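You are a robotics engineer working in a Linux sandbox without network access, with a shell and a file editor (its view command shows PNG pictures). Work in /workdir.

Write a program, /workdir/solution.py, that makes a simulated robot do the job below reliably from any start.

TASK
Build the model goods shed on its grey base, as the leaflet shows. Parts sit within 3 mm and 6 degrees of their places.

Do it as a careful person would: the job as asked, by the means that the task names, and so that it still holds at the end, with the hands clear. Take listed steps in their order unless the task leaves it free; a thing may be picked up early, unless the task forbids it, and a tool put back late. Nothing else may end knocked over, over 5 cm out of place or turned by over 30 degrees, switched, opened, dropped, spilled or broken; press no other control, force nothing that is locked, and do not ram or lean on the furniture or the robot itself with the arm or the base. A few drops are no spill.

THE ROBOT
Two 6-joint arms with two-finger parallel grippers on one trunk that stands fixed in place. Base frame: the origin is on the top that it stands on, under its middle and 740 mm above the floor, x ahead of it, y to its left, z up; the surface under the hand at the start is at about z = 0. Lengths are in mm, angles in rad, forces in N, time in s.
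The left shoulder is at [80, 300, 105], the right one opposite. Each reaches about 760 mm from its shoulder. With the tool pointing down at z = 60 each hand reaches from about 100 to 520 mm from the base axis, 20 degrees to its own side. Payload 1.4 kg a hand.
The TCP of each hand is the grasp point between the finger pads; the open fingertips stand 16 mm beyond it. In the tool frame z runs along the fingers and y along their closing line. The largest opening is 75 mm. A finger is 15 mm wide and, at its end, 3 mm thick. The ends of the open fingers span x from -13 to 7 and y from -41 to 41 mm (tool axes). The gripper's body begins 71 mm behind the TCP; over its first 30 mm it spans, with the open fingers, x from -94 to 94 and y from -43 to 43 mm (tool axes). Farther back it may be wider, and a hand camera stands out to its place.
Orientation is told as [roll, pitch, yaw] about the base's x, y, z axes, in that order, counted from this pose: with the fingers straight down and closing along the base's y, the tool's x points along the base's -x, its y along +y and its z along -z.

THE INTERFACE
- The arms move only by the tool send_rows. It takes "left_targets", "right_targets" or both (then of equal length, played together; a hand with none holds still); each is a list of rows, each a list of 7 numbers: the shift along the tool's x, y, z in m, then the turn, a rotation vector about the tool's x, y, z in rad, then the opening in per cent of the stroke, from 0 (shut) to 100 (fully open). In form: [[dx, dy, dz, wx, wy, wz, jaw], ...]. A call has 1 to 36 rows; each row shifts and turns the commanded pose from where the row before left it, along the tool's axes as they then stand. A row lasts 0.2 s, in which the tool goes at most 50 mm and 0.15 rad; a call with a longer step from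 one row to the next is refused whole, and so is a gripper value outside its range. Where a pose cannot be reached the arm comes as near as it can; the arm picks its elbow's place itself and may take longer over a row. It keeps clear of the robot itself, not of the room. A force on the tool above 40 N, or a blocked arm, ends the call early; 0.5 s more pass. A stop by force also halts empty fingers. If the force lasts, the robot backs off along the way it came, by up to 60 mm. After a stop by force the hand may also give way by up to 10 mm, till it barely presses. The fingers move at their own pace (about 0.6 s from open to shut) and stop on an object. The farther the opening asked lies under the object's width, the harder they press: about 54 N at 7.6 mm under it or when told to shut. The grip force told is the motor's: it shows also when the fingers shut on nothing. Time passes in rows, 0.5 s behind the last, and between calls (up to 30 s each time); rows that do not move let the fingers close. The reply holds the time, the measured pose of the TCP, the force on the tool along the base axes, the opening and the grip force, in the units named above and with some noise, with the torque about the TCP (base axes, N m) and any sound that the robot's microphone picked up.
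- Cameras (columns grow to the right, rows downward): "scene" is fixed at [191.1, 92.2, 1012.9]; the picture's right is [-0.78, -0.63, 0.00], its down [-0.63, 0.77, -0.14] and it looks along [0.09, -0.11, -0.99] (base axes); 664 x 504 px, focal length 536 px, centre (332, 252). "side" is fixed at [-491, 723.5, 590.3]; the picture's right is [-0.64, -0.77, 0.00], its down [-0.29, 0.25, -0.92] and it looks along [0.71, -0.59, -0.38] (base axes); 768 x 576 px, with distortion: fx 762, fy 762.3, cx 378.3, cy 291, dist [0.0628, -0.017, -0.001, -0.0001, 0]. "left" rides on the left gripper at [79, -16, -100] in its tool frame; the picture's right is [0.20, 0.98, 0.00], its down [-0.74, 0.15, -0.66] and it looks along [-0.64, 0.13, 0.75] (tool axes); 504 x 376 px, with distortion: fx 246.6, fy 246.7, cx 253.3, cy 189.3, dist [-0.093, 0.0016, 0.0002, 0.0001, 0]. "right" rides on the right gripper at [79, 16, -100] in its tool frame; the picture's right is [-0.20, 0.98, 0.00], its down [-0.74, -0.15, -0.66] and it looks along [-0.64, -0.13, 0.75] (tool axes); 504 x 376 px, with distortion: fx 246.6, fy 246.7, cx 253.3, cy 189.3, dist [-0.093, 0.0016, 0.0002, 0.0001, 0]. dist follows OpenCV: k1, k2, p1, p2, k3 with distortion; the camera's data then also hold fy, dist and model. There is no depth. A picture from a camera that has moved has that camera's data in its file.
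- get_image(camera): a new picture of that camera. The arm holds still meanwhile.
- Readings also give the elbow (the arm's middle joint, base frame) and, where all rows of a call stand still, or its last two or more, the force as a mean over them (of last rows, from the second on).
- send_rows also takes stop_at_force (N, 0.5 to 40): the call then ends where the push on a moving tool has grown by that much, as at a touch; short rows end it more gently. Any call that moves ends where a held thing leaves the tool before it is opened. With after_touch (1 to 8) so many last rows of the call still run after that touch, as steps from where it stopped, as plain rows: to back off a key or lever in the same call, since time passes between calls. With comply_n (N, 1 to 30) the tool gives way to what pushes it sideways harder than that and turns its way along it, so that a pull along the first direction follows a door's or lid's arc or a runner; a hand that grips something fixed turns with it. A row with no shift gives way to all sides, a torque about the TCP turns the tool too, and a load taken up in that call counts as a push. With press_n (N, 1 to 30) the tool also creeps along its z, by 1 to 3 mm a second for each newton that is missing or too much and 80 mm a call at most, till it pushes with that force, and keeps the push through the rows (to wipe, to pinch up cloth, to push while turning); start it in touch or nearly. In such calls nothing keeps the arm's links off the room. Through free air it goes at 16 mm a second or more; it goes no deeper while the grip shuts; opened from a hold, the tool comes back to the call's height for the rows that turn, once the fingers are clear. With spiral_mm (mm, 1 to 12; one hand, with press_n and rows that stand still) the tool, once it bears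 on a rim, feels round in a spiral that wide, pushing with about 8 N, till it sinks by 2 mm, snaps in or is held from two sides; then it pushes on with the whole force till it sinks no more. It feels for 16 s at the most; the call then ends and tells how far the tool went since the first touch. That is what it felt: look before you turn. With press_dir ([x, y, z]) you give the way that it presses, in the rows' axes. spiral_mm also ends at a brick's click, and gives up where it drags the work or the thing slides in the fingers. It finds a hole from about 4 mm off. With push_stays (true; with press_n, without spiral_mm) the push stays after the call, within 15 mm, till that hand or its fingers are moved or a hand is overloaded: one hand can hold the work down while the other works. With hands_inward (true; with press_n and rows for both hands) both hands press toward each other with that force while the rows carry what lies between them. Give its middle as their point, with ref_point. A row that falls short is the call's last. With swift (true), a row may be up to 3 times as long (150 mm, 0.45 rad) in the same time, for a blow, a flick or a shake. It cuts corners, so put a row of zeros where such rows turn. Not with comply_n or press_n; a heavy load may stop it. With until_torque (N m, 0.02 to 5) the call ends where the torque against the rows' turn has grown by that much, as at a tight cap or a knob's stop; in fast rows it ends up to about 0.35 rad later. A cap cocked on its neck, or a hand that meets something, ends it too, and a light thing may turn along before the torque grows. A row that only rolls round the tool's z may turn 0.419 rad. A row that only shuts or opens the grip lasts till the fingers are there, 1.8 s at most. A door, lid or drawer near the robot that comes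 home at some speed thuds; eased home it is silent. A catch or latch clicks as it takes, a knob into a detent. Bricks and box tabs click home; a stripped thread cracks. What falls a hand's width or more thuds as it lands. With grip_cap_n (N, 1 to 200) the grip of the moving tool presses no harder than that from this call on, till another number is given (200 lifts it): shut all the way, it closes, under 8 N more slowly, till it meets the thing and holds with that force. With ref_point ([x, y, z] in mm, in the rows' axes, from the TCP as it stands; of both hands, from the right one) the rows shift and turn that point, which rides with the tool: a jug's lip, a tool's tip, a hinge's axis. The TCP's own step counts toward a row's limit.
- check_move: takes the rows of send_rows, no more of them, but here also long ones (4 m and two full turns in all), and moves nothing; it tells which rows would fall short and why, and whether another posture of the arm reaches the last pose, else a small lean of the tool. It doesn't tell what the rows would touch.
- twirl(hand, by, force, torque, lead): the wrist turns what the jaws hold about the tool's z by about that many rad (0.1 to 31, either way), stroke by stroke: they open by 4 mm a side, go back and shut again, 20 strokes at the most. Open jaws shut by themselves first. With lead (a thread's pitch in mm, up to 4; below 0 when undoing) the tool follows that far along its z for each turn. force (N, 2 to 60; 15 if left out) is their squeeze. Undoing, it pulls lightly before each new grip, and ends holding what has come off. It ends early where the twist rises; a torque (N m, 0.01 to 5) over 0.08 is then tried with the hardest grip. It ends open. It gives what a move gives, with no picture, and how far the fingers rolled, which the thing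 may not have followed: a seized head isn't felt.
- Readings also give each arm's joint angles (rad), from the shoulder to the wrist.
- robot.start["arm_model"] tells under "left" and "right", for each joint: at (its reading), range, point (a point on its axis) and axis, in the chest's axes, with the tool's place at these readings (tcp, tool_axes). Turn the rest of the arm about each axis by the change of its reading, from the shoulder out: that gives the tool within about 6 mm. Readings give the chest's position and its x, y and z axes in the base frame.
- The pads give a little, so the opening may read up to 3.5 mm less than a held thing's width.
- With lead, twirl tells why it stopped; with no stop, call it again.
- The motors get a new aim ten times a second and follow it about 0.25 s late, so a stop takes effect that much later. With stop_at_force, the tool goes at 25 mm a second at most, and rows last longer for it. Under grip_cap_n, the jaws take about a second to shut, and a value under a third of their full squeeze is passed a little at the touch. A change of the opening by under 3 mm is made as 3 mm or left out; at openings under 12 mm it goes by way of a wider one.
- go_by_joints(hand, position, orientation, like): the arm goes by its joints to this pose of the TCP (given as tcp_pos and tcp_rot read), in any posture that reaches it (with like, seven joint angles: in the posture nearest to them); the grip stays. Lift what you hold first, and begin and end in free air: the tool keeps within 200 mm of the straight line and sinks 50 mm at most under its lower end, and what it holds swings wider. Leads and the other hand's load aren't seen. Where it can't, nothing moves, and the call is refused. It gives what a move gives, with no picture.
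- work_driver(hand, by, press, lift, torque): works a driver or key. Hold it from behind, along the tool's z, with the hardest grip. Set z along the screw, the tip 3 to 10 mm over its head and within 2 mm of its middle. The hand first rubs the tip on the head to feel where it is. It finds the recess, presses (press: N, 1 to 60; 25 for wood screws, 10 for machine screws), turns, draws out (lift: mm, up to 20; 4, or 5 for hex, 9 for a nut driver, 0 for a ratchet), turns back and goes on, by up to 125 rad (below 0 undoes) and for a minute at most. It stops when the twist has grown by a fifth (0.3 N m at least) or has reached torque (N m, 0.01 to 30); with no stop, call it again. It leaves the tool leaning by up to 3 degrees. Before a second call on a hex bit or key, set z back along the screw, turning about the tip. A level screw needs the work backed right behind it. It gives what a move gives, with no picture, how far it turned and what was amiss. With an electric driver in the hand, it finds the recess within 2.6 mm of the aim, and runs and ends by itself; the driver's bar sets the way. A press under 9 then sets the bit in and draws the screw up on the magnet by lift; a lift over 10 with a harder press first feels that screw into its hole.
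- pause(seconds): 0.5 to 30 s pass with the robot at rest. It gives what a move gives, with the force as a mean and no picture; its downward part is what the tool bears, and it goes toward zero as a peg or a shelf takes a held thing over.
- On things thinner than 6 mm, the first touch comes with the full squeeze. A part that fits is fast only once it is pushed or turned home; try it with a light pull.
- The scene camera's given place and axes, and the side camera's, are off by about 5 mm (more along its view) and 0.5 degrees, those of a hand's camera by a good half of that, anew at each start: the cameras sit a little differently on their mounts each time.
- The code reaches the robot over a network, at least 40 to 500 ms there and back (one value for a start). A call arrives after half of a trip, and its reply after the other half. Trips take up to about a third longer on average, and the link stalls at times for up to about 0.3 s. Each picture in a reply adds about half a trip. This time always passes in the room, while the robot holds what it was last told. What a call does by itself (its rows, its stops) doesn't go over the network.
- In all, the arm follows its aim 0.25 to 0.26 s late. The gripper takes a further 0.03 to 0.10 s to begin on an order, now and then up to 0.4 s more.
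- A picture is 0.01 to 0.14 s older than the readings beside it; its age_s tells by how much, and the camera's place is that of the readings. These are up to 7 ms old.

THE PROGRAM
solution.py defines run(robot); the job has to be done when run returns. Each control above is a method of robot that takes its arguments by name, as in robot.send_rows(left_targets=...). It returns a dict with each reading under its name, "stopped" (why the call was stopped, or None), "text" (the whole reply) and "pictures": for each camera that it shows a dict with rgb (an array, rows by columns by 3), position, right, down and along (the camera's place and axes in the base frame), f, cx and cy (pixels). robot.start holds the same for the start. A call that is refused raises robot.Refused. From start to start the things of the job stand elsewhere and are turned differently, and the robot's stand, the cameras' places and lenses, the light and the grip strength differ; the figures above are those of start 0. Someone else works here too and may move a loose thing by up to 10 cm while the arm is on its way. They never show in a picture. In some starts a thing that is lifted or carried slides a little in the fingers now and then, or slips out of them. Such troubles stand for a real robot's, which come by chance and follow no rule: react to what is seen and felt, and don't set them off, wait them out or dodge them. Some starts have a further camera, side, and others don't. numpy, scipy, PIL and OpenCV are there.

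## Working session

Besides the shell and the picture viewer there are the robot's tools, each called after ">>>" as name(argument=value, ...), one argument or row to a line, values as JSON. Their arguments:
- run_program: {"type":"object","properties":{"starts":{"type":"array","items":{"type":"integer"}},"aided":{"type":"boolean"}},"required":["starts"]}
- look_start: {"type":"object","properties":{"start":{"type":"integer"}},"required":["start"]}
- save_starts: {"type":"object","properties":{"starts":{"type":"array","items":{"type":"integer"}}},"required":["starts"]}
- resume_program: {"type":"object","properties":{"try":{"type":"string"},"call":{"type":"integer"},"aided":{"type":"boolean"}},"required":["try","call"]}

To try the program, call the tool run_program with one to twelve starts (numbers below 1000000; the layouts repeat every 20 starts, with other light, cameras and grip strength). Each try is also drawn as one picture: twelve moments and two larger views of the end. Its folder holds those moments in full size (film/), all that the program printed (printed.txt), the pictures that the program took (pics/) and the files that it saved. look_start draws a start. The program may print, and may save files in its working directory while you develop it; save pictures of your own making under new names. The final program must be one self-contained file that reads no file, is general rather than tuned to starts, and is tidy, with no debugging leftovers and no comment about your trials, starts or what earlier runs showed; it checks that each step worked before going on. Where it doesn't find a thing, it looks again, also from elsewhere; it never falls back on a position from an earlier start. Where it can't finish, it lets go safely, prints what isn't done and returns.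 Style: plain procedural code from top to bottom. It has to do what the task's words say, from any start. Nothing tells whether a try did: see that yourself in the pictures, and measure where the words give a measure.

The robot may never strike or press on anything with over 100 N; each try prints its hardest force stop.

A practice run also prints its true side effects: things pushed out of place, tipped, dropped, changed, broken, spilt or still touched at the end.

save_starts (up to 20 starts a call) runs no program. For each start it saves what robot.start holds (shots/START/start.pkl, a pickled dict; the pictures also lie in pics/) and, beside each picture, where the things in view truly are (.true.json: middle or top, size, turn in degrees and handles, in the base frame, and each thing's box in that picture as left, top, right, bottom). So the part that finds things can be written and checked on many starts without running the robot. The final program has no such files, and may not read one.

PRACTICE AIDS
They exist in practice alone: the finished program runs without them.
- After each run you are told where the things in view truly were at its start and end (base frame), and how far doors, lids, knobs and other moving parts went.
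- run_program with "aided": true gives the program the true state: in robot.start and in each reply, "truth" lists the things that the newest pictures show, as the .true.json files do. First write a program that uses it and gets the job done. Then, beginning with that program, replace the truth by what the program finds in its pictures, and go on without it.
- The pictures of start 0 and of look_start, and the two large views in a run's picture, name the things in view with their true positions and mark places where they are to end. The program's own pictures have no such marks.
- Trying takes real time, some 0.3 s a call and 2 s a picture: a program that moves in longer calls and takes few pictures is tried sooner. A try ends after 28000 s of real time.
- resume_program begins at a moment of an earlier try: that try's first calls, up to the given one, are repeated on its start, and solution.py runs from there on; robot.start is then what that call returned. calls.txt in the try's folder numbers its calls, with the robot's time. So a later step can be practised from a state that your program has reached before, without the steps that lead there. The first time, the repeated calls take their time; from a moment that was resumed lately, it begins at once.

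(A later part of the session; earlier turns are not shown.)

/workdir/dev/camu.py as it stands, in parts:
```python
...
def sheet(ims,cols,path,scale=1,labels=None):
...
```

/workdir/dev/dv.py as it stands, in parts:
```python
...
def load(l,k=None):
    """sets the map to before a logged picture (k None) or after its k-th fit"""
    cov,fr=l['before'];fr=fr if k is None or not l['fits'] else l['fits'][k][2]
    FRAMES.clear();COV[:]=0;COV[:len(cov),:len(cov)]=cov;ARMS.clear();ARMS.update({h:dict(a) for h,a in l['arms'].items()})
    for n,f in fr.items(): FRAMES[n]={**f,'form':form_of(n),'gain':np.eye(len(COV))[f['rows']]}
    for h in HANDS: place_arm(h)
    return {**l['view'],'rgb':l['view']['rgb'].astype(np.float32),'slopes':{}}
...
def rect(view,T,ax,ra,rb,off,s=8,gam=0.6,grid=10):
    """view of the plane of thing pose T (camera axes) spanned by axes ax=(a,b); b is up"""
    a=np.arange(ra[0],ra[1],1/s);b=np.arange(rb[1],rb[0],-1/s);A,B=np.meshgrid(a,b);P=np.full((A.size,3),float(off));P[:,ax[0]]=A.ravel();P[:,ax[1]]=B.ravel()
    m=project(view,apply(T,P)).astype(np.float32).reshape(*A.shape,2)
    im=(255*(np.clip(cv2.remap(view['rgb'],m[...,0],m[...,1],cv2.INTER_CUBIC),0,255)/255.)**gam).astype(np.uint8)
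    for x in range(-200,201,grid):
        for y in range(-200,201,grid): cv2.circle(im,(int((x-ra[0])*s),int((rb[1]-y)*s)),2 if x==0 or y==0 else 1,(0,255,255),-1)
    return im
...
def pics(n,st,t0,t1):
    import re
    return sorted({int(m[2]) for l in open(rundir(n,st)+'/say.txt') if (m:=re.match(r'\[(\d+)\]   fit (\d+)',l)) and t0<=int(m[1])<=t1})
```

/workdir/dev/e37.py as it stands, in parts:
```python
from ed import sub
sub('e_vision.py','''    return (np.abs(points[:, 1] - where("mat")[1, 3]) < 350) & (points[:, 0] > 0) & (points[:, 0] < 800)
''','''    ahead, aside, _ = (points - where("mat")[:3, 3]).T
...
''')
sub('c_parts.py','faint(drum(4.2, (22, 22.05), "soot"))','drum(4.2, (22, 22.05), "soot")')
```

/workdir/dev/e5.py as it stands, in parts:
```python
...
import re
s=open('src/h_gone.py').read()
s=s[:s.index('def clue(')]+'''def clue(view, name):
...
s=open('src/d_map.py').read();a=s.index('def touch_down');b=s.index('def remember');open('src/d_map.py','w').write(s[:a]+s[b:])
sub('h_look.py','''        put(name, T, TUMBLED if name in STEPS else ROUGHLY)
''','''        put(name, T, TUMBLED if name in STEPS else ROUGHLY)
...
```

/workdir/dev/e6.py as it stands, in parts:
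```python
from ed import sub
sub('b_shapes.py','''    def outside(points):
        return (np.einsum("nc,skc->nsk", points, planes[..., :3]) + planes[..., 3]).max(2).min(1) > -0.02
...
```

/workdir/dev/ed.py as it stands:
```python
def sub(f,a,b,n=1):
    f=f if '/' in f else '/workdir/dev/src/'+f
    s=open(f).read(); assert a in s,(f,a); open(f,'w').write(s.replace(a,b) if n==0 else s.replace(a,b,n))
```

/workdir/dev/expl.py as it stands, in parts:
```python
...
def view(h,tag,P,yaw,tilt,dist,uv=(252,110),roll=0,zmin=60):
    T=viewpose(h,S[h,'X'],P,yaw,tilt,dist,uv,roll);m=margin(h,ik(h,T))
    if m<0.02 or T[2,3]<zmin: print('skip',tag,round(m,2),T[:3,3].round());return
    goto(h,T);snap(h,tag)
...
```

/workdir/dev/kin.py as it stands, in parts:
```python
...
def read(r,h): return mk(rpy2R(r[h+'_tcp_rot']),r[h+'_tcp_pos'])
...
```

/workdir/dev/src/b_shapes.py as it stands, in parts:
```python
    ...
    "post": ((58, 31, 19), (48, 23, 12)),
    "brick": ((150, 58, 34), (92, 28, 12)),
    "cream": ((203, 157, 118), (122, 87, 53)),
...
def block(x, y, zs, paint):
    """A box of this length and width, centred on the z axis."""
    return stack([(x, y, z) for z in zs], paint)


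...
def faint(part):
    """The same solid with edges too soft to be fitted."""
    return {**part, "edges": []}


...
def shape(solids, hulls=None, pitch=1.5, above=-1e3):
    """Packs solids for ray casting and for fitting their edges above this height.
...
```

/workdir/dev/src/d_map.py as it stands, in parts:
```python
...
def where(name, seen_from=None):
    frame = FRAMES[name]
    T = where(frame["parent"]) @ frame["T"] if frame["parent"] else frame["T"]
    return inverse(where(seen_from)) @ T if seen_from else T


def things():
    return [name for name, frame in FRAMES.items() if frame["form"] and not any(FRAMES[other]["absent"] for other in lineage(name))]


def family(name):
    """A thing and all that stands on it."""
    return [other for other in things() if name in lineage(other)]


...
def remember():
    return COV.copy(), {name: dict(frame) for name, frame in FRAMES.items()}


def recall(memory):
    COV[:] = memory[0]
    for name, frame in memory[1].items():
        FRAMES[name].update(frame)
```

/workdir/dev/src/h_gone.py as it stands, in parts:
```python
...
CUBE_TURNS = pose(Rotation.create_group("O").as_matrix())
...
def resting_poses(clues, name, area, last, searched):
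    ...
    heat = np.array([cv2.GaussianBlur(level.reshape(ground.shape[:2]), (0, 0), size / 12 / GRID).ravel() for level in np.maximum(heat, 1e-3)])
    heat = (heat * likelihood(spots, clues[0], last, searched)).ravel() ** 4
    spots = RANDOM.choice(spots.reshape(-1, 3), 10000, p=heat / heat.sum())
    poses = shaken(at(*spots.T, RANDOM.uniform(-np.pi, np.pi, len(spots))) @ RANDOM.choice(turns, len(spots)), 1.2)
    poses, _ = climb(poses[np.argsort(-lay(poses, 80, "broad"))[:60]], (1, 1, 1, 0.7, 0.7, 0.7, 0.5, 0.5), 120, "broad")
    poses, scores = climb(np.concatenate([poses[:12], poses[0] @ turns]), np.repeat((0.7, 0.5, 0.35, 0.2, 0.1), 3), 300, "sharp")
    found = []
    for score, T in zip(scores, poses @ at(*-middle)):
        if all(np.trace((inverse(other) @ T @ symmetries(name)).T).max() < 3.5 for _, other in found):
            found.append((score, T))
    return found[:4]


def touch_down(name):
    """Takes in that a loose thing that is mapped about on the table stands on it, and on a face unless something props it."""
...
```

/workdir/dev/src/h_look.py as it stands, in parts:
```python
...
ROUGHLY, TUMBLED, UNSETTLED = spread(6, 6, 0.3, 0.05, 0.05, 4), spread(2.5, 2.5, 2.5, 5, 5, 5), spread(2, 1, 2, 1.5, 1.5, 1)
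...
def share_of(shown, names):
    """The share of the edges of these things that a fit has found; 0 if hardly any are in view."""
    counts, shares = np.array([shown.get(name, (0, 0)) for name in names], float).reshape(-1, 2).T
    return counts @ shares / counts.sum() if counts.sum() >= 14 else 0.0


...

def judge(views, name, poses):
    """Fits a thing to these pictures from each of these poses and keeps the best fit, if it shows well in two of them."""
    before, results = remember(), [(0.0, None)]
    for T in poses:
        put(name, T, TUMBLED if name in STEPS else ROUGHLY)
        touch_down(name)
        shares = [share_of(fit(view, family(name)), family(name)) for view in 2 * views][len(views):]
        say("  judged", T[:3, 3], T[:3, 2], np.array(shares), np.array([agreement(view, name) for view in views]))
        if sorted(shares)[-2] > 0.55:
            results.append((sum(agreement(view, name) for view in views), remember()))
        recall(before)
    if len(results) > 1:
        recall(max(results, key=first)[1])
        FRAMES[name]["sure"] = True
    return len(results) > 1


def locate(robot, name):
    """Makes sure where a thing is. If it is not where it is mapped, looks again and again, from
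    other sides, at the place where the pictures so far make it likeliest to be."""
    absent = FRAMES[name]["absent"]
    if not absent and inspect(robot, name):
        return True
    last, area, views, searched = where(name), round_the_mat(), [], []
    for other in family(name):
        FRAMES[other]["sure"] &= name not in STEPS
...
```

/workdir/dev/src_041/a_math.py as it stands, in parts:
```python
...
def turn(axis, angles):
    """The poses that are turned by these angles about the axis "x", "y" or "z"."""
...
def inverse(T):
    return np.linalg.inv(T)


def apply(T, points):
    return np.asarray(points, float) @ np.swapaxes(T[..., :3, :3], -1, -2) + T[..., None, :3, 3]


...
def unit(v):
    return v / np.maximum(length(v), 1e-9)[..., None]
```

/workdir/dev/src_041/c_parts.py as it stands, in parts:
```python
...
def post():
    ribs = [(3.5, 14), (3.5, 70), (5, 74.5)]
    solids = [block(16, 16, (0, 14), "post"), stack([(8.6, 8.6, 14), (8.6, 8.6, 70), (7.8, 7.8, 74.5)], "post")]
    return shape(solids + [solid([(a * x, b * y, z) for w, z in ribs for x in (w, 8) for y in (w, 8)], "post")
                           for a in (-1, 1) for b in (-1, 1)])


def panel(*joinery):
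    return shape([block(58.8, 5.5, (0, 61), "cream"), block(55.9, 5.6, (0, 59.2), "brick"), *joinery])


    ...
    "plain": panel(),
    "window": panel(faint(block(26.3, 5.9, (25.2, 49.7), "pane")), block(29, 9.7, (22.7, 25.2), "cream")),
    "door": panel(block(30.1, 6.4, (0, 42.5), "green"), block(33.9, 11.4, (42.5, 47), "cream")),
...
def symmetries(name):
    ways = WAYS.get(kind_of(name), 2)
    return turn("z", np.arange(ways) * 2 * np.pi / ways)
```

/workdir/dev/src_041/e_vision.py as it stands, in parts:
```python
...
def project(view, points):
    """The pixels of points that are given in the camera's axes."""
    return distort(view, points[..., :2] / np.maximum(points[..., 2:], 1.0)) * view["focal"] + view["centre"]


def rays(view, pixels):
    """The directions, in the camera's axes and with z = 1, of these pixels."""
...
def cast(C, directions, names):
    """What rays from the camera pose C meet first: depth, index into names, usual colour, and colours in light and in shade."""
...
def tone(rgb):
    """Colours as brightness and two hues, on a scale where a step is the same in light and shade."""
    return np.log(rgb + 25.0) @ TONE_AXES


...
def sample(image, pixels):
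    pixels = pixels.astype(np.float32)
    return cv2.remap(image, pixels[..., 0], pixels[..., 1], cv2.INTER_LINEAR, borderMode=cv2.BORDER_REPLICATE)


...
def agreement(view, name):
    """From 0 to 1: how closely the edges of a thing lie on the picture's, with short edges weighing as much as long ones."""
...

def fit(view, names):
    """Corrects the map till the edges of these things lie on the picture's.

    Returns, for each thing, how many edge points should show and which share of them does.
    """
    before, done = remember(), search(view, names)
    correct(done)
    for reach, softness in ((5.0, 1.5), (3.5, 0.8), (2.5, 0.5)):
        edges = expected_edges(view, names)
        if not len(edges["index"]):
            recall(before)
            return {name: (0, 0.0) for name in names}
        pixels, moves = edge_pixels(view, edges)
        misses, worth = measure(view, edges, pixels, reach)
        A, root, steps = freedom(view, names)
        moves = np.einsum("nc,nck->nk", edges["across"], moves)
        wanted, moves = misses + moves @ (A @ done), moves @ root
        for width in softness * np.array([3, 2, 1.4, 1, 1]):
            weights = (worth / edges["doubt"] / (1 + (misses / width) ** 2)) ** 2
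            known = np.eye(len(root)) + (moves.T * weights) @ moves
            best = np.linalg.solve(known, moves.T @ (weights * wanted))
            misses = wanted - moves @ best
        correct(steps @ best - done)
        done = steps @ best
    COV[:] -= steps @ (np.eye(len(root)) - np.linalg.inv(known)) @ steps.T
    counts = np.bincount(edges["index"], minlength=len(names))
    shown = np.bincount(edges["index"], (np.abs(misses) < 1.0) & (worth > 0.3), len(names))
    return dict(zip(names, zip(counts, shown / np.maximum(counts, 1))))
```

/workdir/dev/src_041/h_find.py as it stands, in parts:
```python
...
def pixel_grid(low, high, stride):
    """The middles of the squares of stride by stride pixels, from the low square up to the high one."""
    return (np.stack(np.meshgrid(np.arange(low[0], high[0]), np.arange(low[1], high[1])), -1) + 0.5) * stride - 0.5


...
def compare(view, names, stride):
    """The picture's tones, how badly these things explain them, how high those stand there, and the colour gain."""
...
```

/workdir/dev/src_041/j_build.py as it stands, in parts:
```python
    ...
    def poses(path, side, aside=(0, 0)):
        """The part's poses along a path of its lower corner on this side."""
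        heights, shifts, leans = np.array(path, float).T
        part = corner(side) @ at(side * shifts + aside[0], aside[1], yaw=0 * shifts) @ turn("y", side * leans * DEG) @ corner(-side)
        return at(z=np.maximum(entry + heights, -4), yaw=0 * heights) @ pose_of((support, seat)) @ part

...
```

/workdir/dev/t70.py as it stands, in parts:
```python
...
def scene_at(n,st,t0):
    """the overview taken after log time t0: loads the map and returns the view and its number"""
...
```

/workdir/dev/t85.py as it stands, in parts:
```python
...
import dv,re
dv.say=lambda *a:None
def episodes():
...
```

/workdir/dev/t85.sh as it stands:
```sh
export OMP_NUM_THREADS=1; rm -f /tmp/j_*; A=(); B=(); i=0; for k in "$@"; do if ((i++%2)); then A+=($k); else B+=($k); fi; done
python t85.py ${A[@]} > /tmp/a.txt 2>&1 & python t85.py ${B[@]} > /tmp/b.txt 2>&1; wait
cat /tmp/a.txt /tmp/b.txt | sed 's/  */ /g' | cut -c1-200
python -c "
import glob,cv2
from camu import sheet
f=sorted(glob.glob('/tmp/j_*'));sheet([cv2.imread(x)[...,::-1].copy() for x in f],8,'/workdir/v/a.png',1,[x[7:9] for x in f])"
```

View /workdir/v/a.png

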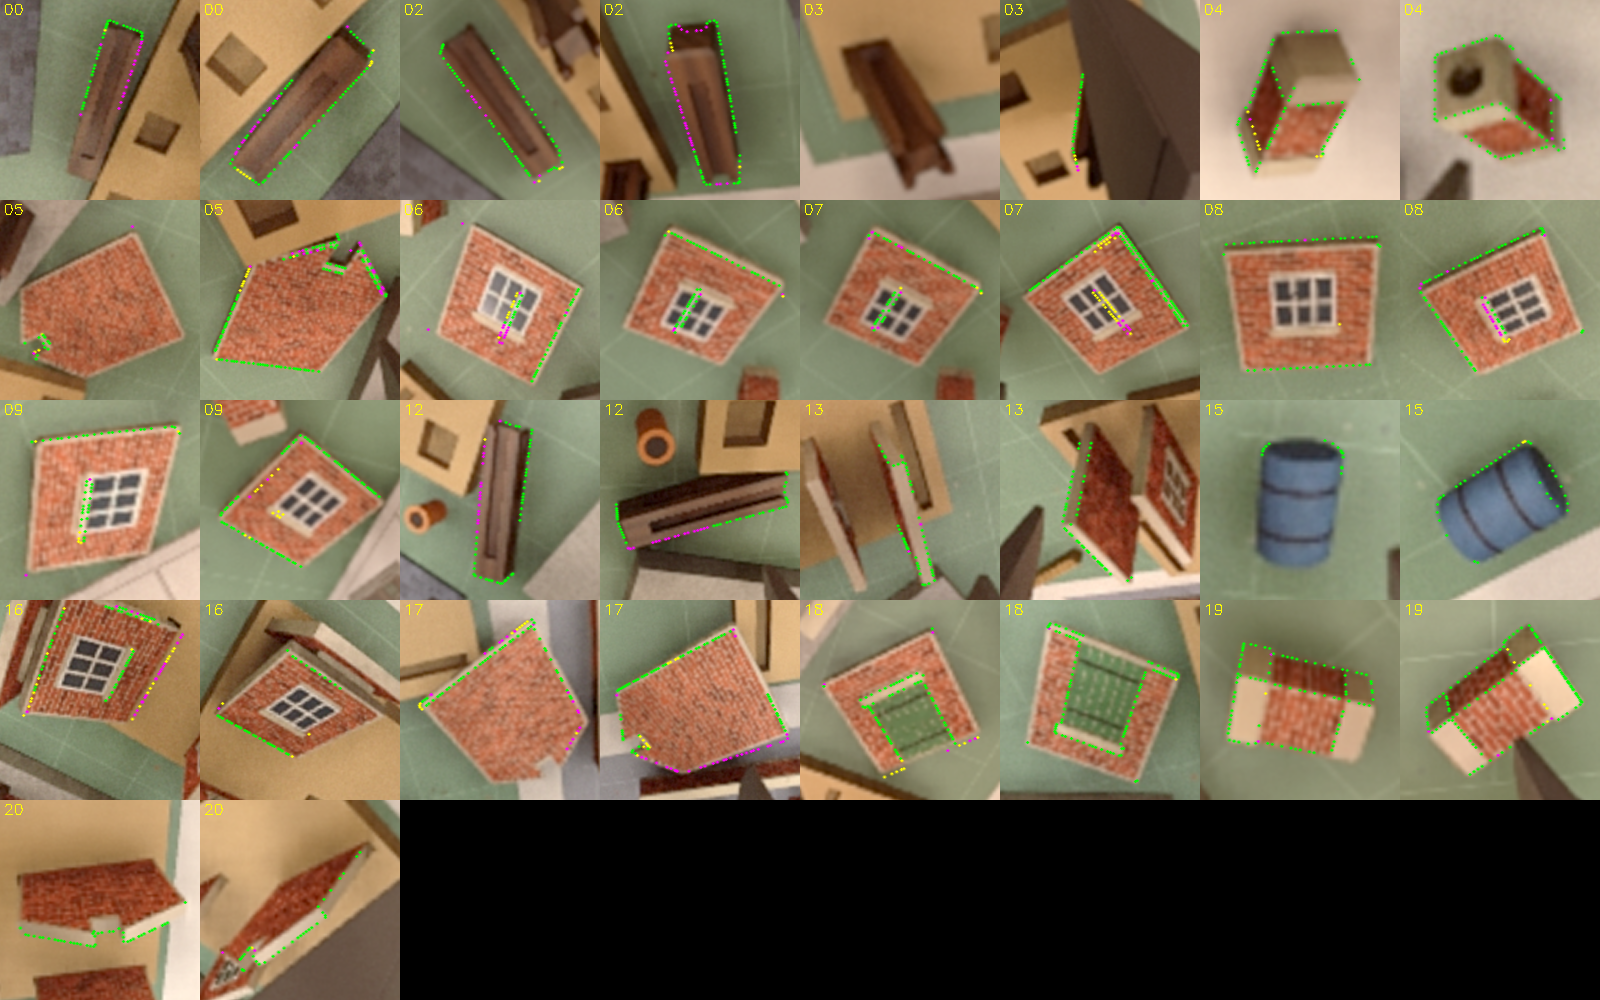

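```bash
cd /workdir/dev; export OMP_NUM_THREADS=1; cat > t87.py <<'E'
from t85 import *
E=episodes();ims=[]
for k in (0,2,12,8,9,18,5):
    n,st,t0,t1,name,ok=E[k];v,i,L=scene_at(n,st,t0);j1=max(pics(n,st,t0,t1));v=load(L[j1+1]);FRAMES[name]['absent']=True
    _,gain=compare(v,things(),2);FRAMES[name]['absent']=False;T=where(name,v['camera'])
    if k==12: T=T@at(z=74.5)@turn('x',np.pi)
    up=where(v['camera'])@T;w={**v,'rgb':np.clip((v['rgb']+25)/gain-25,0,255)}
    ax=0 if abs(up[2,1])>.7 else 1;off=(8 if 'post' in name else 2.8)*np.sign(up[2,1-ax])
    im=rect(w,T,(ax,2),(-38,38),(-4,96),off,3.2,1.0,10);ims.append(im)
    def col(a,z):
        P=np.zeros((len(a)*len(z),3))+off;P[:,ax]=np.repeat(a,len(z));P[:,2]=np.tile(z,len(a));return sample(w['rgb'],project(v,apply(T,P))[None])[0].mean(0).round()
    r=np.linspace
    if 'post' in name: print(name,'foot',col(r(-5,5,5),r(3,11,5)),'groove',col(r(-2,2,3),r(25,60,9)),'rib',col([-5.7,5.7],r(25,60,9)))
    else: print(name,'brick',col(r(-24,24,20),r(5,18,9)) if 'door' not in name else col(r(-24,24,20),r(50,57,9)),'pane',col(r(-10,10,20),r(28,47,20)),'frame',col([-12,12],r(28,47,20)))
sheet(ims,7,'/workdir/v/a.png',1)
E
python t87.py
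```

```text
post 2 foot [39. 23. 14.] groove [59. 30. 19.] rib [84. 46. 29.]
post 2 foot [84. 47. 28.] groove [39. 16.  9.] rib [62. 28. 14.]
post 2 foot [47. 23. 10.] groove [61. 29. 16.] rib [41. 21.  9.]
window 1 brick [100.  35.  15.] pane [68. 50. 39.] frame [104.  70.  51.]
window 1 brick [156.  69.  43.] pane [162. 112.  86.] frame [153.  86.  60.]
door brick [141.  67.  41.] pane [96. 92. 56.] frame [91. 90. 53.]
gable 2 brick [162.  69.  41.] pane [122.  44.  24.] frame [117.  40.  21.]
```

View /workdir/v/a.png

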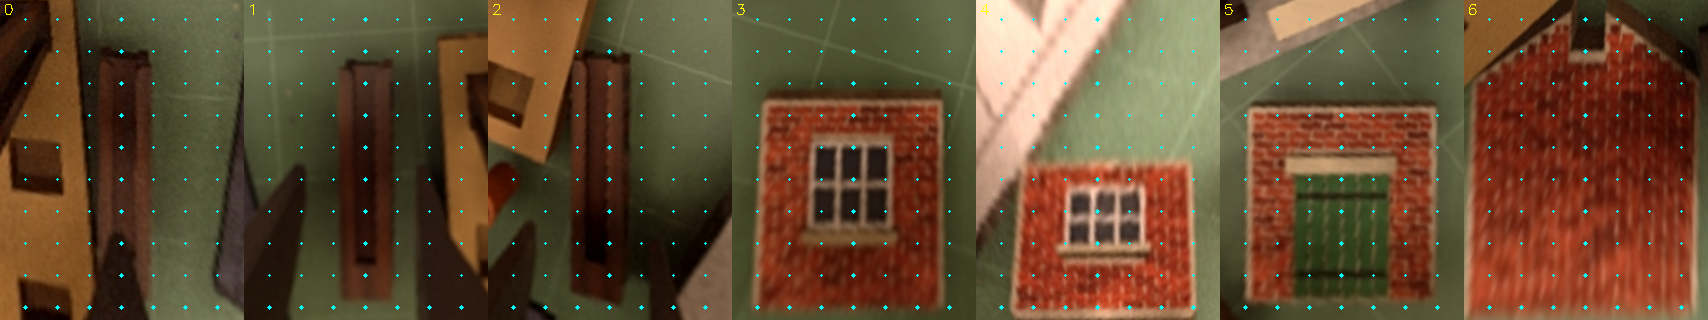

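```bash
cd /workdir/dev; export OMP_NUM_THREADS=1; cat > e7.py <<'E'
from ed import sub
sub('b_shapes.py','''    "brick": (''','''    "groove": ((48, 23, 12), (48, 23, 12)),
    "glass": ((104, 84, 70), (62, 46, 37)),
    "brick": (''')
sub('c_parts.py','''(7.8, 7.8, 74.5)], "post")]''','''(7.8, 7.8, 74.5)], "groove")]''')
sub('c_parts.py','''panel(faint(block(26.3, 5.9, (25.2, 49.7), "pane")), block(29, 9.7, (22.7, 25.2), "cream")),''',
'''panel(faint(block(26.3, 5.8, (25.2, 51.5), "cream")), faint(block(22.6, 5.9, (26.5, 49), "glass")), block(29, 9.7, (22.7, 25.2), "cream")),''')
sub('e_vision.py','''def fit(view, names):''','''def resemblance(view, name):
    """From -1 to 1: how well the pattern on a thing goes with the picture's, whatever the light."""
    C, names = where(view["camera"]), things()
    pixels = project(view, apply(where(name, view["camera"]), FRAMES[name]["form"]["outline"]))
    low, high = np.clip([pixels.min(0) - 2, pixels.max(0) + 3], (0, 0), view["size"]).astype(int)
    grid = pixel_grid(low, high, 1)
    if min(grid.shape[:2]) < 5:
        return 0.0
    _, owner, colours, _ = cast(C, rays(view, grid.reshape(-1, 2)), names)
    inside = cv2.erode((owner == names.index(name)).reshape(grid.shape[:2]).astype(np.float32), np.ones((3, 3)))

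    def pattern(rgb):
        fine, coarse = [cv2.GaussianBlur(tone(rgb) * inside[..., None], (0, 0), blur) / (cv2.GaussianBlur(inside, (0, 0), blur)[..., None] + 1e-6)
                        for blur in (0.8, 5.0)]
        return unit((fine - coarse)[inside > 0].ravel())

    return pattern(view["rgb"][low[1]:high[1], low[0]:high[0]]) @ pattern(colours.reshape(*inside.shape, 3))


def fit(view, names):''')
sub('h_look.py','''np.array([agreement(view, name) for view in views]))''','''np.array([agreement(view, name) for view in views]), np.array([resemblance(view, name) for view in views]), where(name)[:3, 3], where(name)[:3, 2])''')
sub('h_look.py','''(sum(agreement(view, name) for view in views), remember())''','''(sum(agreement(view, name) + 2 * resemblance(view, name) for view in views), remember())''')
sub('/workdir/dev/t85.py',"dv.say=lambda *a:None","dv.say=lambda *a:a[0]=='  judged' and os.environ.get('V') and print('    ',*a[3:6],a[6].round(),a[7].round(1))")
E
PYTHONPATH=. python e7.py; V=1 bash t85.sh 12 0 2 3 6 7 9 13 15 4
```

```text
 [0.63 0.37] [0.64 0.36] [-0.2 -0.19] [ 349. -314. 11.] [-0. 1. 0.]
 [0.58 0.29] [0.51 0.36] [0.25 0.12] [ 348. -240. 11.] [ 0. -1. 0.]
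 [0. 0.73 0.96] [0. 0.58 0.86] [0. 0.47 0.37] [ 346. -240. 8.] [ 0.1 -1. 0. ]
 [0. 0.69 0.83] [0. 0.44 0.68] [0. 0.16 0.07] [ 349. -315. 13.] [-0.1 1. -0. ]
 [0. 0.71 1. ] [0. 0.57 0.89] [0. 0.3 0.49] [ 345. -241. 9.] [ 0.1 -1. -0. ]
40 20000 264 post 2 0.44:17/11 1.25:8/7 1.71:58/5 3.40:4/4 JUDGED 3.9 [ 346. -240. 8.] [-0.07 1. 0.01] 13s
 [0.61 0.85] [0.64 0.74] [0.28 0.02] [ 232. -322. 74.] [-0.3 -0. -1. ]
 [0.23 0.41] [0.26 0.4 ] [ 0.11 -0.04] [ 205. -309. 4.] [ 0.4 -0.2 0.9]
 [0.11 0.34] [0.13 0.22] [0.03 0.19] [ 230. -353. 49.] [-0.4 0.7 -0.5]
 [0. 0.38] [0.01 0.32] [-0.03 0.07] [ 220. -360. 16.] [-0.1 1. 0.1]
40 20002 577 post 6 0.38:251/240 0.81:40/40 0.63:58/12 JUDGED 58.5 [ 232. -322. 74.] [-0.29 0.02 -0.96] 8s
 [0.64 0.66] [0.55 0.55] [0.34 0.64] [388. 54. 6.] [ 0.2 -1. -0. ]
 [0.85 0.65] [0.65 0.59] [0.15 0.17] [367. 16. 5.] [1. 0.3 0. ]
 [0.36 0.56] [0.28 0.48] [0.15 0.23] [422. 37. 8.] [-0.9 -0.3 0.1]
 [0.53 0.52] [0.47 0.46] [0.41 0.32] [405. -7. 12.] [-0.2 1. -0.1]
40 20003 1310 window 1 0.50:47/10 1.25:45/8 2.14:45/9 JUDGED 44.6 [388. 54. 6.] [ 0. 1. -0.01] 8s
 [0.86 0.75] [0.86 0.65] [0.63 0.88] [395. 127. 14.] [-0.1 -0. 1. ]
 [0.89 0.83] [0.91 0.72] [0.61 0.78] [390. 98. 45.] [0. 1. 0.1]
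 [0.92 0.85] [0.83 0.77] [0.94 0.87] [391. 154. 41.] [-0. -1. 0.1]
 [0.81 0.96] [0.63 0.9 ] [0.94 0.86] [391. 125. 62.] [-0. -0. -1.]
40 20005 613 plain 0.36:45/12 0.32:43/11 1.00:4/4 JUDGED 44.4 [391. 154. 41.] [1. 0.01 0.06] 8s
 [0.92 0.97] [0.87 0.94] [0.84 0.82] [100. -36. 11.] [0.2 1. 0. ]
 [0.77 0.7 ] [0.72 0.67] [0.5 0.62] [112. 7. 11.] [-0.2 -1. -0. ]
40 20002 1206 chimney 0.24:266/263 0.44:40/4 0.70:2/2 JUDGED 2.7 [100. -36. 11.] [-1. 0. 0.01] 7s
 [0.72 0.71] [0.84 0.7 ] [0.41 0.71] [ 367. -178. 8.] [-1. -0.2 -0. ]
 [0.42 0.61] [0.47 0.56] [ 0.38 -0.32] [ 296. -198. 8.] [1. 0.2 0. ]
40 20004 262 post 2 0.39:59/16 1.17:6/6 1.88:58/4 JUDGED 58.5 [ 367. -178. 8.] [-0. 1. -0.] 8s
 [0.56 0.54] [0.64 0.48] [0.39 0.1 ] [ 309. -252. 9.] [-0.1 -1. 0. ]
 [0.59 0.42] [0.49 0.37] [-0.17 0.03] [ 303. -325. 11.] [ 0.1 1. -0. ]
 [0.88 0.64] [0.82 0.7 ] [0.53 0.3 ] [ 301. -326. 9.] [ 0.1 1. -0. ]
40 20002 273 post 2 0.30:59/15 1.24:11/11 1.91:12/12 JUDGED 58.5 [ 301. -326. 9.] [ 1. 0.01 -0.01] 8s
 [0.82 0.47] [0.72 0.4 ] [ 0.56 -0.05] [377. 45. 7.] [ 0.4 -0.9 0.1]
 [0.32 0.21] [0.31 0.26] [0.14 0.15] [369. -1. 5.] [0.8 0.5 0. ]
 [0.19 0.31] [0.16 0.33] [0.02 0.06] [416. -3. 5.] [-0.6 0.8 0. ]
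40 20003 1232 window 1 0.39:49/48 0.88:49/4 1.50:49/16 8s
 [0.82 0.73] [0.65 0.6 ] [0.41 0.62] [474. -62. 5.] [0.4 0.9 0. ]
 [0.66 0.62] [0.5 0.52] [ 0.16 -0.01] [457. -24. 6.] [ 0.9 -0.4 -0. ]
 [0.51 0.62] [0.42 0.51] [0.19 0.15] [496. -5. 5.] [-0.4 -0.9 0. ]
 [0.52 0.59] [0.45 0.55] [0.18 0.19] [514. -40. 6.] [-0.9 0.4 0. ]
40 20003 1727 window 1 0.19:293/284 0.61:45/9 1.67:6/6 JUDGED 5.0 [474. -62. 5.] [-0.01 1. 0. ] 8s
 [1. 1.] [0.94 0.97] [0.16 0.53] [ 417. -333. 14.] [-1. -0. -0.]
 [1. 0.98] [0.89 0.87] [0.85 0.58] [ 386. -334. 12.] [ 1. 0. -0.]
 [0.83 0.29] [0.64 0.29] [0.11 0.17] [ 395. -332. 2.] [0.1 0.1 1. ]
 [0. 0.81] [0. 0.76] [-0.17 0.16] [ 414. -328. 21.] [-0.9 -0.2 -0.3]
40 20005 1436 barrel 0.80:18/6 1.55:5/5 2.04:3/3 JUDGED 31.3 [ 386. -334. 12.] [-0.99 0.14 -0.01] 7s
```

View /workdir/v/a.png

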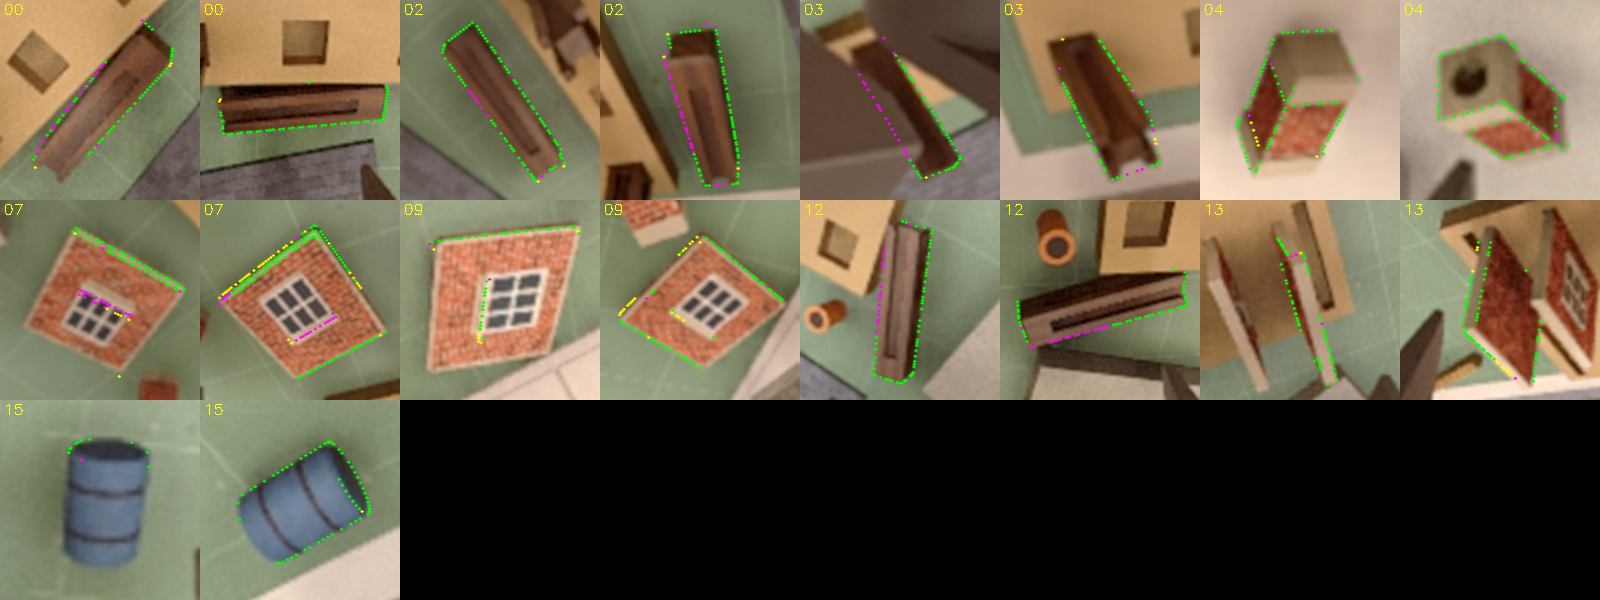

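```bash
cd /workdir/dev; export OMP_NUM_THREADS=1; cat > e8.py <<'E'
from ed import sub
s=open('src/h_look.py').read();a=s.index('def judge');b=s.index('def locate')
s=s[:a]+'''def look_alikes(name):
    """The ways to turn a part over so that it fills about the same box, one of each that looks different."""
    low, high, found = FRAMES[name]["form"]["low"], FRAMES[name]["form"]["high"], []
    for T in CUBE_TURNS[np.argsort(-CUBE_TURNS[:, 2, 2], kind="stable")] if name in STEPS else [np.eye(4)]:
        if np.abs(np.abs(T[:3, :3]) @ (high - low) - (high - low)).max() < 3 and all(differ(name, T, other) for other in found):
            found.append(T)
    return at(*(low + high) / 2) @ np.array(found) @ at(*-(low + high) / 2)


def judge(views, name, poses):
    """Fits a thing to these pictures from each of these poses, and then from the best fit turned over in each way.
    Keeps the best of those, if it shows well in two of the pictures. In doubt, upright is likelier."""
    before = remember()

    def trial(T, cov):
        put(name, T, cov if name in STEPS else ROUGHLY)
        touch_down(name)
        shares, T = [share_of(fit(view, family(name)), family(name)) for view in 2 * views][len(views):], where(name)
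        say("  judged", T[:3, 3], T[:3, 2], np.array(shares), np.array([agreement(view, name) for view in views]), np.array([resemblance(view, name) for view in views]), where(name)[:3, 3], where(name)[:3, 2])
        worth = np.mean([agreement(view, name) + 3 * resemblance(view, name) for view in views]) + 0.6 * T[2, 2]
        result = worth if sorted(shares)[-2] > 0.55 else -9, T, remember()
        recall(before)
        return result

    best = max((trial(T, TUMBLED) for T in poses), key=first)
    if best[0] > -9:
        recall(max([best, *(trial(T, 0.2 * TUMBLED) for T in best[1] @ look_alikes(name))], key=first)[2])
        FRAMES[name]["sure"] = True
    return best[0] > -9


'''+s[b:]
open('src/h_look.py','w').write(s)
sub('h_gone.py','''        if all(np.trace((inverse(other) @ T @ symmetries(name)).T).max() < 3.5 for _, other in found):''','''        if all(differ(name, T, other) for _, other in found):''')
sub('c_parts.py','''    return turn("z", np.arange(ways) * 2 * np.pi / ways)
''','''    return turn("z", np.arange(ways) * 2 * np.pi / ways)


def differ(name, A, B):
    """Whether a thing is turned clearly otherwise in the two poses."""
    return np.trace((inverse(A) @ B @ symmetries(name)).T).max() < 3.5
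''')
E
PYTHONPATH=. python e8.py; V=1 bash t85.sh 12 0 2 3 6 7 9 13 | awk '/JUDGED|^40/{print; next} {print}' | cut -c1-130 | tail -70
```

```text
 [0.63 0.37] [0.64 0.36] [-0.2 -0.19] [ 349. -314. 11.] [-0. 1. 0.]
 [0.58 0.29] [0.51 0.36] [0.25 0.12] [ 348. -240. 11.] [ 0. -1. 0.]
 [0. 0.73 0.96] [0. 0.58 0.86] [0. 0.47 0.37] [ 346. -240. 8.] [ 0.1 -1. 0. ]
 [0. 0.69 0.83] [0. 0.44 0.68] [0. 0.16 0.07] [ 349. -315. 13.] [-0.1 1. -0. ]
 [0. 0.71 1. ] [0. 0.57 0.89] [0. 0.3 0.49] [ 345. -241. 9.] [ 0.1 -1. -0. ]
 [0. 0.79 0.96] [0. 0.58 0.87] [0. 0.34 0.48] [ 346. -241. 8.] [ 0.1 -1. -0. ]
 [0. 0.72 0.84] [0. 0.52 0.71] [0. 0.21 0.45] [ 352. -315. 8.] [-0.1 1. -0. ]
40 20000 264 post 2 0.44:17/11 1.25:8/7 1.71:58/5 3.40:4/4 JUDGED 3.9 [ 346. -240. 8.] [-0.07 1. 0.01] 13s
 [0.52 0.17] [0.51 0.26] [ 0.06 -0.02] [ 235. -322. 73.] [-0.4 -0. -0.9]
 [0.4 0.36] [0.4 0.45] [0.01 0.01] [ 210. -318. 4.] [ 0.3 -0. 0.9]
 [0.06 0.3 ] [0.07 0.25] [0.02 0.2 ] [ 200. -290. 7.] [ 0.4 -0.6 0.7]
 [0.09 0.23] [0.1 0.26] [0.03 0.25] [ 228. -361. 28.] [-0.3 0.9 -0.1]
 [0.29 0. 0.93] [0.35 0. 0.79] [0.04 0. 0.02] [ 213. -315. 2.] [ 0.2 -0.1 1. ]
 [0.02 0. 0.07] [0.02 0.04 0.13] [-0. 0. 0.3] [ 198. -287. 9.] [ 0.3 -0.8 0.4]
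 [0. 0. 0.14] [0.04 0.05 0.12] [-0. 0.02 -0.11] [ 227. -354. 35.] [-0.4 0.9 -0.3]
 [0.57 0. 0.79] [0.52 0. 0.75] [ 0.46 0.03 -0.06] [ 214. -319. 2.] [ 0.3 -0. 1. ]
 [0.63 0. 0.9 ] [0.58 0. 0.82] [ 0.45 0.07 -0.07] [ 213. -319. 3.] [ 0.3 -0. 1. ]
 [0.6 0. 0.87] [0.62 0. 0.83] [0.31 0.99 0.12] [ 233. -319. 74.] [-0.3 -0. -1. ]
40 20002 577 post 6 0.38:253/252 0.71:53/37 0.63:58/8 0.65:10/6 JUDGED 4.8 [ 213. -319. 3.] [ 0.27 -0.01 0.96] 14s
 [0.63 0.61] [0.53 0.6 ] [0.37 0.63] [387. 54. 6.] [ 0.2 -1. -0. ]
 [0.6 0.52] [0.6 0.49] [0.1 0.16] [366. 17. 5.] [1. 0.2 0. ]
 [0.49 0.63] [0.37 0.53] [0.19 0.28] [425. 33. 4.] [-1. -0.2 0.1]
 [0.63 0.76] [0.48 0.61] [0.3 0.34] [403. -5. 6.] [-0.2 1. -0. ]
 [0.67 0.66] [0.52 0.58] [0.3 0.63] [388. 54. 5.] [ 0.2 -1. -0. ]
 [0.5 0.61] [0.5 0.44] [0.14 0.17] [424. 32. 5.] [-1. -0.2 -0. ]
 [0.85 0.78] [0.72 0.53] [0.15 0.12] [366. 18. 5.] [ 1. 0.2 -0. ]
 [0.62 0.74] [0.49 0.62] [0.3 0.33] [402. -5. 5.] [-0.2 1. 0. ]
40 20003 1310 window 1 0.49:48/20 1.38:45/6 2.30:45/8 JUDGED 44.7 [387. 54. 6.] [ 0. -1. -0.01] 10s
 [0.76 0.47] [0.73 0.42] [0.92 0.83] [391. 134. 4.] [ 0. -0.1 1. ]
 [0.78 0.21] [0.65 0.25] [0.81 0.34] [389. 96. 49.] [ 0.1 0.9 -0.3]
 [0.83 0.34] [0.53 0.26] [0.79 0.35] [394. 159. 28.] [-0.1 -0.9 0.3]
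 [0.93 0.79] [0.85 0.68] [0.6 0.81] [390. 123. 73.] [ 0.1 0. -1. ]
 [0.9 0.78] [0.84 0.7 ] [0.6 0.8] [389. 124. 74.] [ 0.1 0. -1. ]
 [0.89 0.81] [0.85 0.67] [0.61 0.8 ] [391. 94. 43.] [0. 1. 0.1]
 [0.88 0.78] [0.84 0.68] [0.61 0.84] [394. 154. 44.] [-0. -1. -0.]
 [0.88 0.78] [0.83 0.72] [0.6 0.82] [396. 124. 13.] [-0.1 -0. 1. ]
40 20005 613 plain 0.32:45/12 0.27:44/20 0.89:14/14 JUDGED 5.3 [396. 124. 13.] [ 0.01 -0.1 0.99] 9s
 [0.72 0.71] [0.84 0.7 ] [0.41 0.71] [ 367. -178. 8.] [-1. -0.2 -0. ]
 [0.42 0.61] [0.47 0.56] [ 0.38 -0.32] [ 296. -198. 8.] [1. 0.2 0. ]
 [0.74 0.67] [0.83 0.7 ] [0.4 0.71] [ 367. -178. 8.] [-1. -0.2 -0. ]
 [0.49 0.66] [0.52 0.59] [ 0.39 -0.32] [ 295. -197. 8.] [ 1. 0.2 -0. ]
40 20004 262 post 2 0.39:59/16 1.17:6/6 1.88:58/4 JUDGED 58.5 [ 367. -178. 8.] [ 1. -0. -0.] 8s
 [0.55 0.4 ] [0.58 0.37] [0.28 0.03] [ 308. -253. 11.] [-0.1 -1. 0. ]
 [0.74 0.41] [0.59 0.4 ] [-0.15 0.07] [ 302. -326. 11.] [0.1 1. 0. ]
 [0.81 0.56 0.92] [0.71 0.58 0.78] [0.3 0.11 0.19] [ 308. -253. 9.] [-0.1 -1. 0. ]
 [0.7 0.46 0.94] [0.64 0.45 0.84] [0.08 0.03 0.17] [ 302. -327. 12.] [ 0.1 1. -0. ]
 [1. 0.62 0.93] [0.97 0.72 0.83] [0.24 0.3 0.46] [ 303. -327. 9.] [ 0.1 1. -0. ]
 [1. 0.56 0.91] [0.98 0.7 0.8 ] [0.27 0.31 0.47] [ 303. -326. 9.] [ 0.1 1. -0. ]
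 [0.95 0.61 0.95] [0.83 0.75 0.87] [-0.19 0.42 0.51] [ 307. -253. 8.] [-0.1 -1. 0. ]
40 20002 273 post 2 0.37:24/20 1.35:6/6 2.04:10/10 3.14:11/11 JUDGED 58.5 [ 303. -326. 9.] [ 1. 0. -0.] 13s
 [0.35 0.64] [0.43 0.49] [0.53 0.35] [379. 48. 6.] [ 0.4 -0.9 -0. ]
 [0.67 0.87] [0.47 0.7 ] [0.13 0.12] [364. 5. 5.] [0.9 0.4 0. ]
 [0.59 0.54] [0.55 0.52] [0.05 0.14] [418. 29. 5.] [-0.9 -0.4 0. ]
 [0.17 0.31] [0.18 0.32] [0.18 0.08] [404. -7. 10.] [-0.4 0.9 0. ]
 [0.63 0.91] [0.44 0.75] [0.13 0.11] [365. 5. 5.] [ 0.9 0.4 -0. ]
 [0.5 0.65] [0.54 0.52] [0.58 0.37] [381. 45. 5.] [ 0.4 -0.9 0. ]
 [0.62 0.57] [0.6 0.54] [0.25 0.42] [404. -12. 5.] [-0.4 0.9 0. ]
 [0.61 0.56] [0.57 0.49] [0.1 0.15] [420. 27. 5.] [-0.9 -0.4 0. ]
40 20003 1232 window 1 0.34:49/49 0.89:49/5 1.52:49/9 JUDGED 3.9 [404. -12. 5.] [-0. -1. 0.] 9s
 [0.84 0.84] [0.69 0.72] [0.4 0.42] [474. -63. 5.] [0.4 0.9 0. ]
 [0.71 0.64] [0.59 0.52] [ 0.09 -0.04] [458. -21. 5.] [ 0.9 -0.4 0. ]
 [0.49 0.54] [0.43 0.49] [0.16 0.16] [515. -45. 5.] [-0.9 0.4 0. ]
 [0.53 0.59] [0.44 0.48] [0.19 0.14] [497. -4. 5.] [-0.4 -0.9 0. ]
 [0.79 0.85] [0.64 0.67] [0.4 0.42] [474. -63. 5.] [0.4 0.9 0. ]
 [0.7 0.64] [0.62 0.56] [ 0.07 -0.02] [458. -22. 5.] [ 0.9 -0.4 0. ]
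 [0.51 0.53] [0.44 0.52] [0.21 0.15] [514. -46. 5.] [-0.9 0.4 -0. ]
 [0.54 0.61] [0.43 0.5 ] [0.19 0.15] [498. -6. 5.] [-0.4 -0.9 0. ]
40 20003 1727 window 1 0.26:294/293 0.84:8/8 1.61:6/6 JUDGED 5.2 [474. -63. 5.] [-0. -1. 0.] 10s
```

```bash
cd /workdir; ls; ls dev; wc -l dev/src/*.py; ls runs | tail -15
```

```text
dev
pics
runs
shots
solution.py
start0
v
__pycache__
a.txt
b.txt
build.sh
bundle.py
camu.py
core.py
diag.py
dv.py
e1.py
e2.py
e3.py
e31.py
e32.py
e33.py
e34.py
e35.py
e36.py
e37.py
e38.py
e4.py
e5.py
e6.py
e7.py
e8.py
ed.py
ed1.py
expl.py
f.sh
films.py
final.py
fitshape.py
g9.pkl
g9b.pkl
g9c.pkl
kin.py
lab.py
layouts.pkl
main_chk.py
main_cold.py
main_dev.py
main_drop.py
mk.py
old
par.json
par2.json
plan.py
plan2.py
plan3.py
reg.pkl
res.py
resid.py
s9.pkl
sca.pkl
scb.pkl
selfc.pkl
shp.py
slide.py
sm.sh
src
src_030
src_031
src_032
src_037
src_041
t1.py
t10.py
t11.py
t12.py
t13.py
t14.py
t15.py
t16.py
t17.py
t18.py
t19.py
t2.py
t20.py
t21.py
t3.py
t30.py
t31.py
t32.py
t33.py
t34.py
t35.py
t36.py
t37.py
t4.py
t40.py
t41.py
t42.py
t43.py
t44.py
t45.py
t5.py
t50.py
t51.py
t52.py
t53.py
t54.py
t55.py
t56.py
t57.py
t58.py
t59.py
t6.py
t60.py
t61.py
t62.py
t63.py
t64.py
t65.py
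t66.py
t67.py
t68.py
t69.py
t7.py
t70.py
t8.py
t80.py
t81.py
t82.py
t83.py
t84.py
t85.py
t85.sh
t86.py
t87.py
t9.py
trail.pkl
    85 dev/src/a_math.py
   135 dev/src/b_shapes.py
   117 dev/src/c_parts.py
   103 dev/src/d_map.py
   273 dev/src/e_vision.py
   216 dev/src/f_arms.py
   170 dev/src/g_plan.py
   110 dev/src/h_find.py
   126 dev/src/h_gone.py
   302 dev/src/h_look.py
   189 dev/src/i_grasp.py
   313 dev/src/j_build.py
    16 dev/src/k_run.py
  2155 total
037_start3008
037_start3011
038_start3008
039_start3008
040_start20000
040_start20002
040_start20003
040_start20004
040_start20005
040_start20007
040_start20009
040_start20010
040_start20014
040_start20015
041_start10
```

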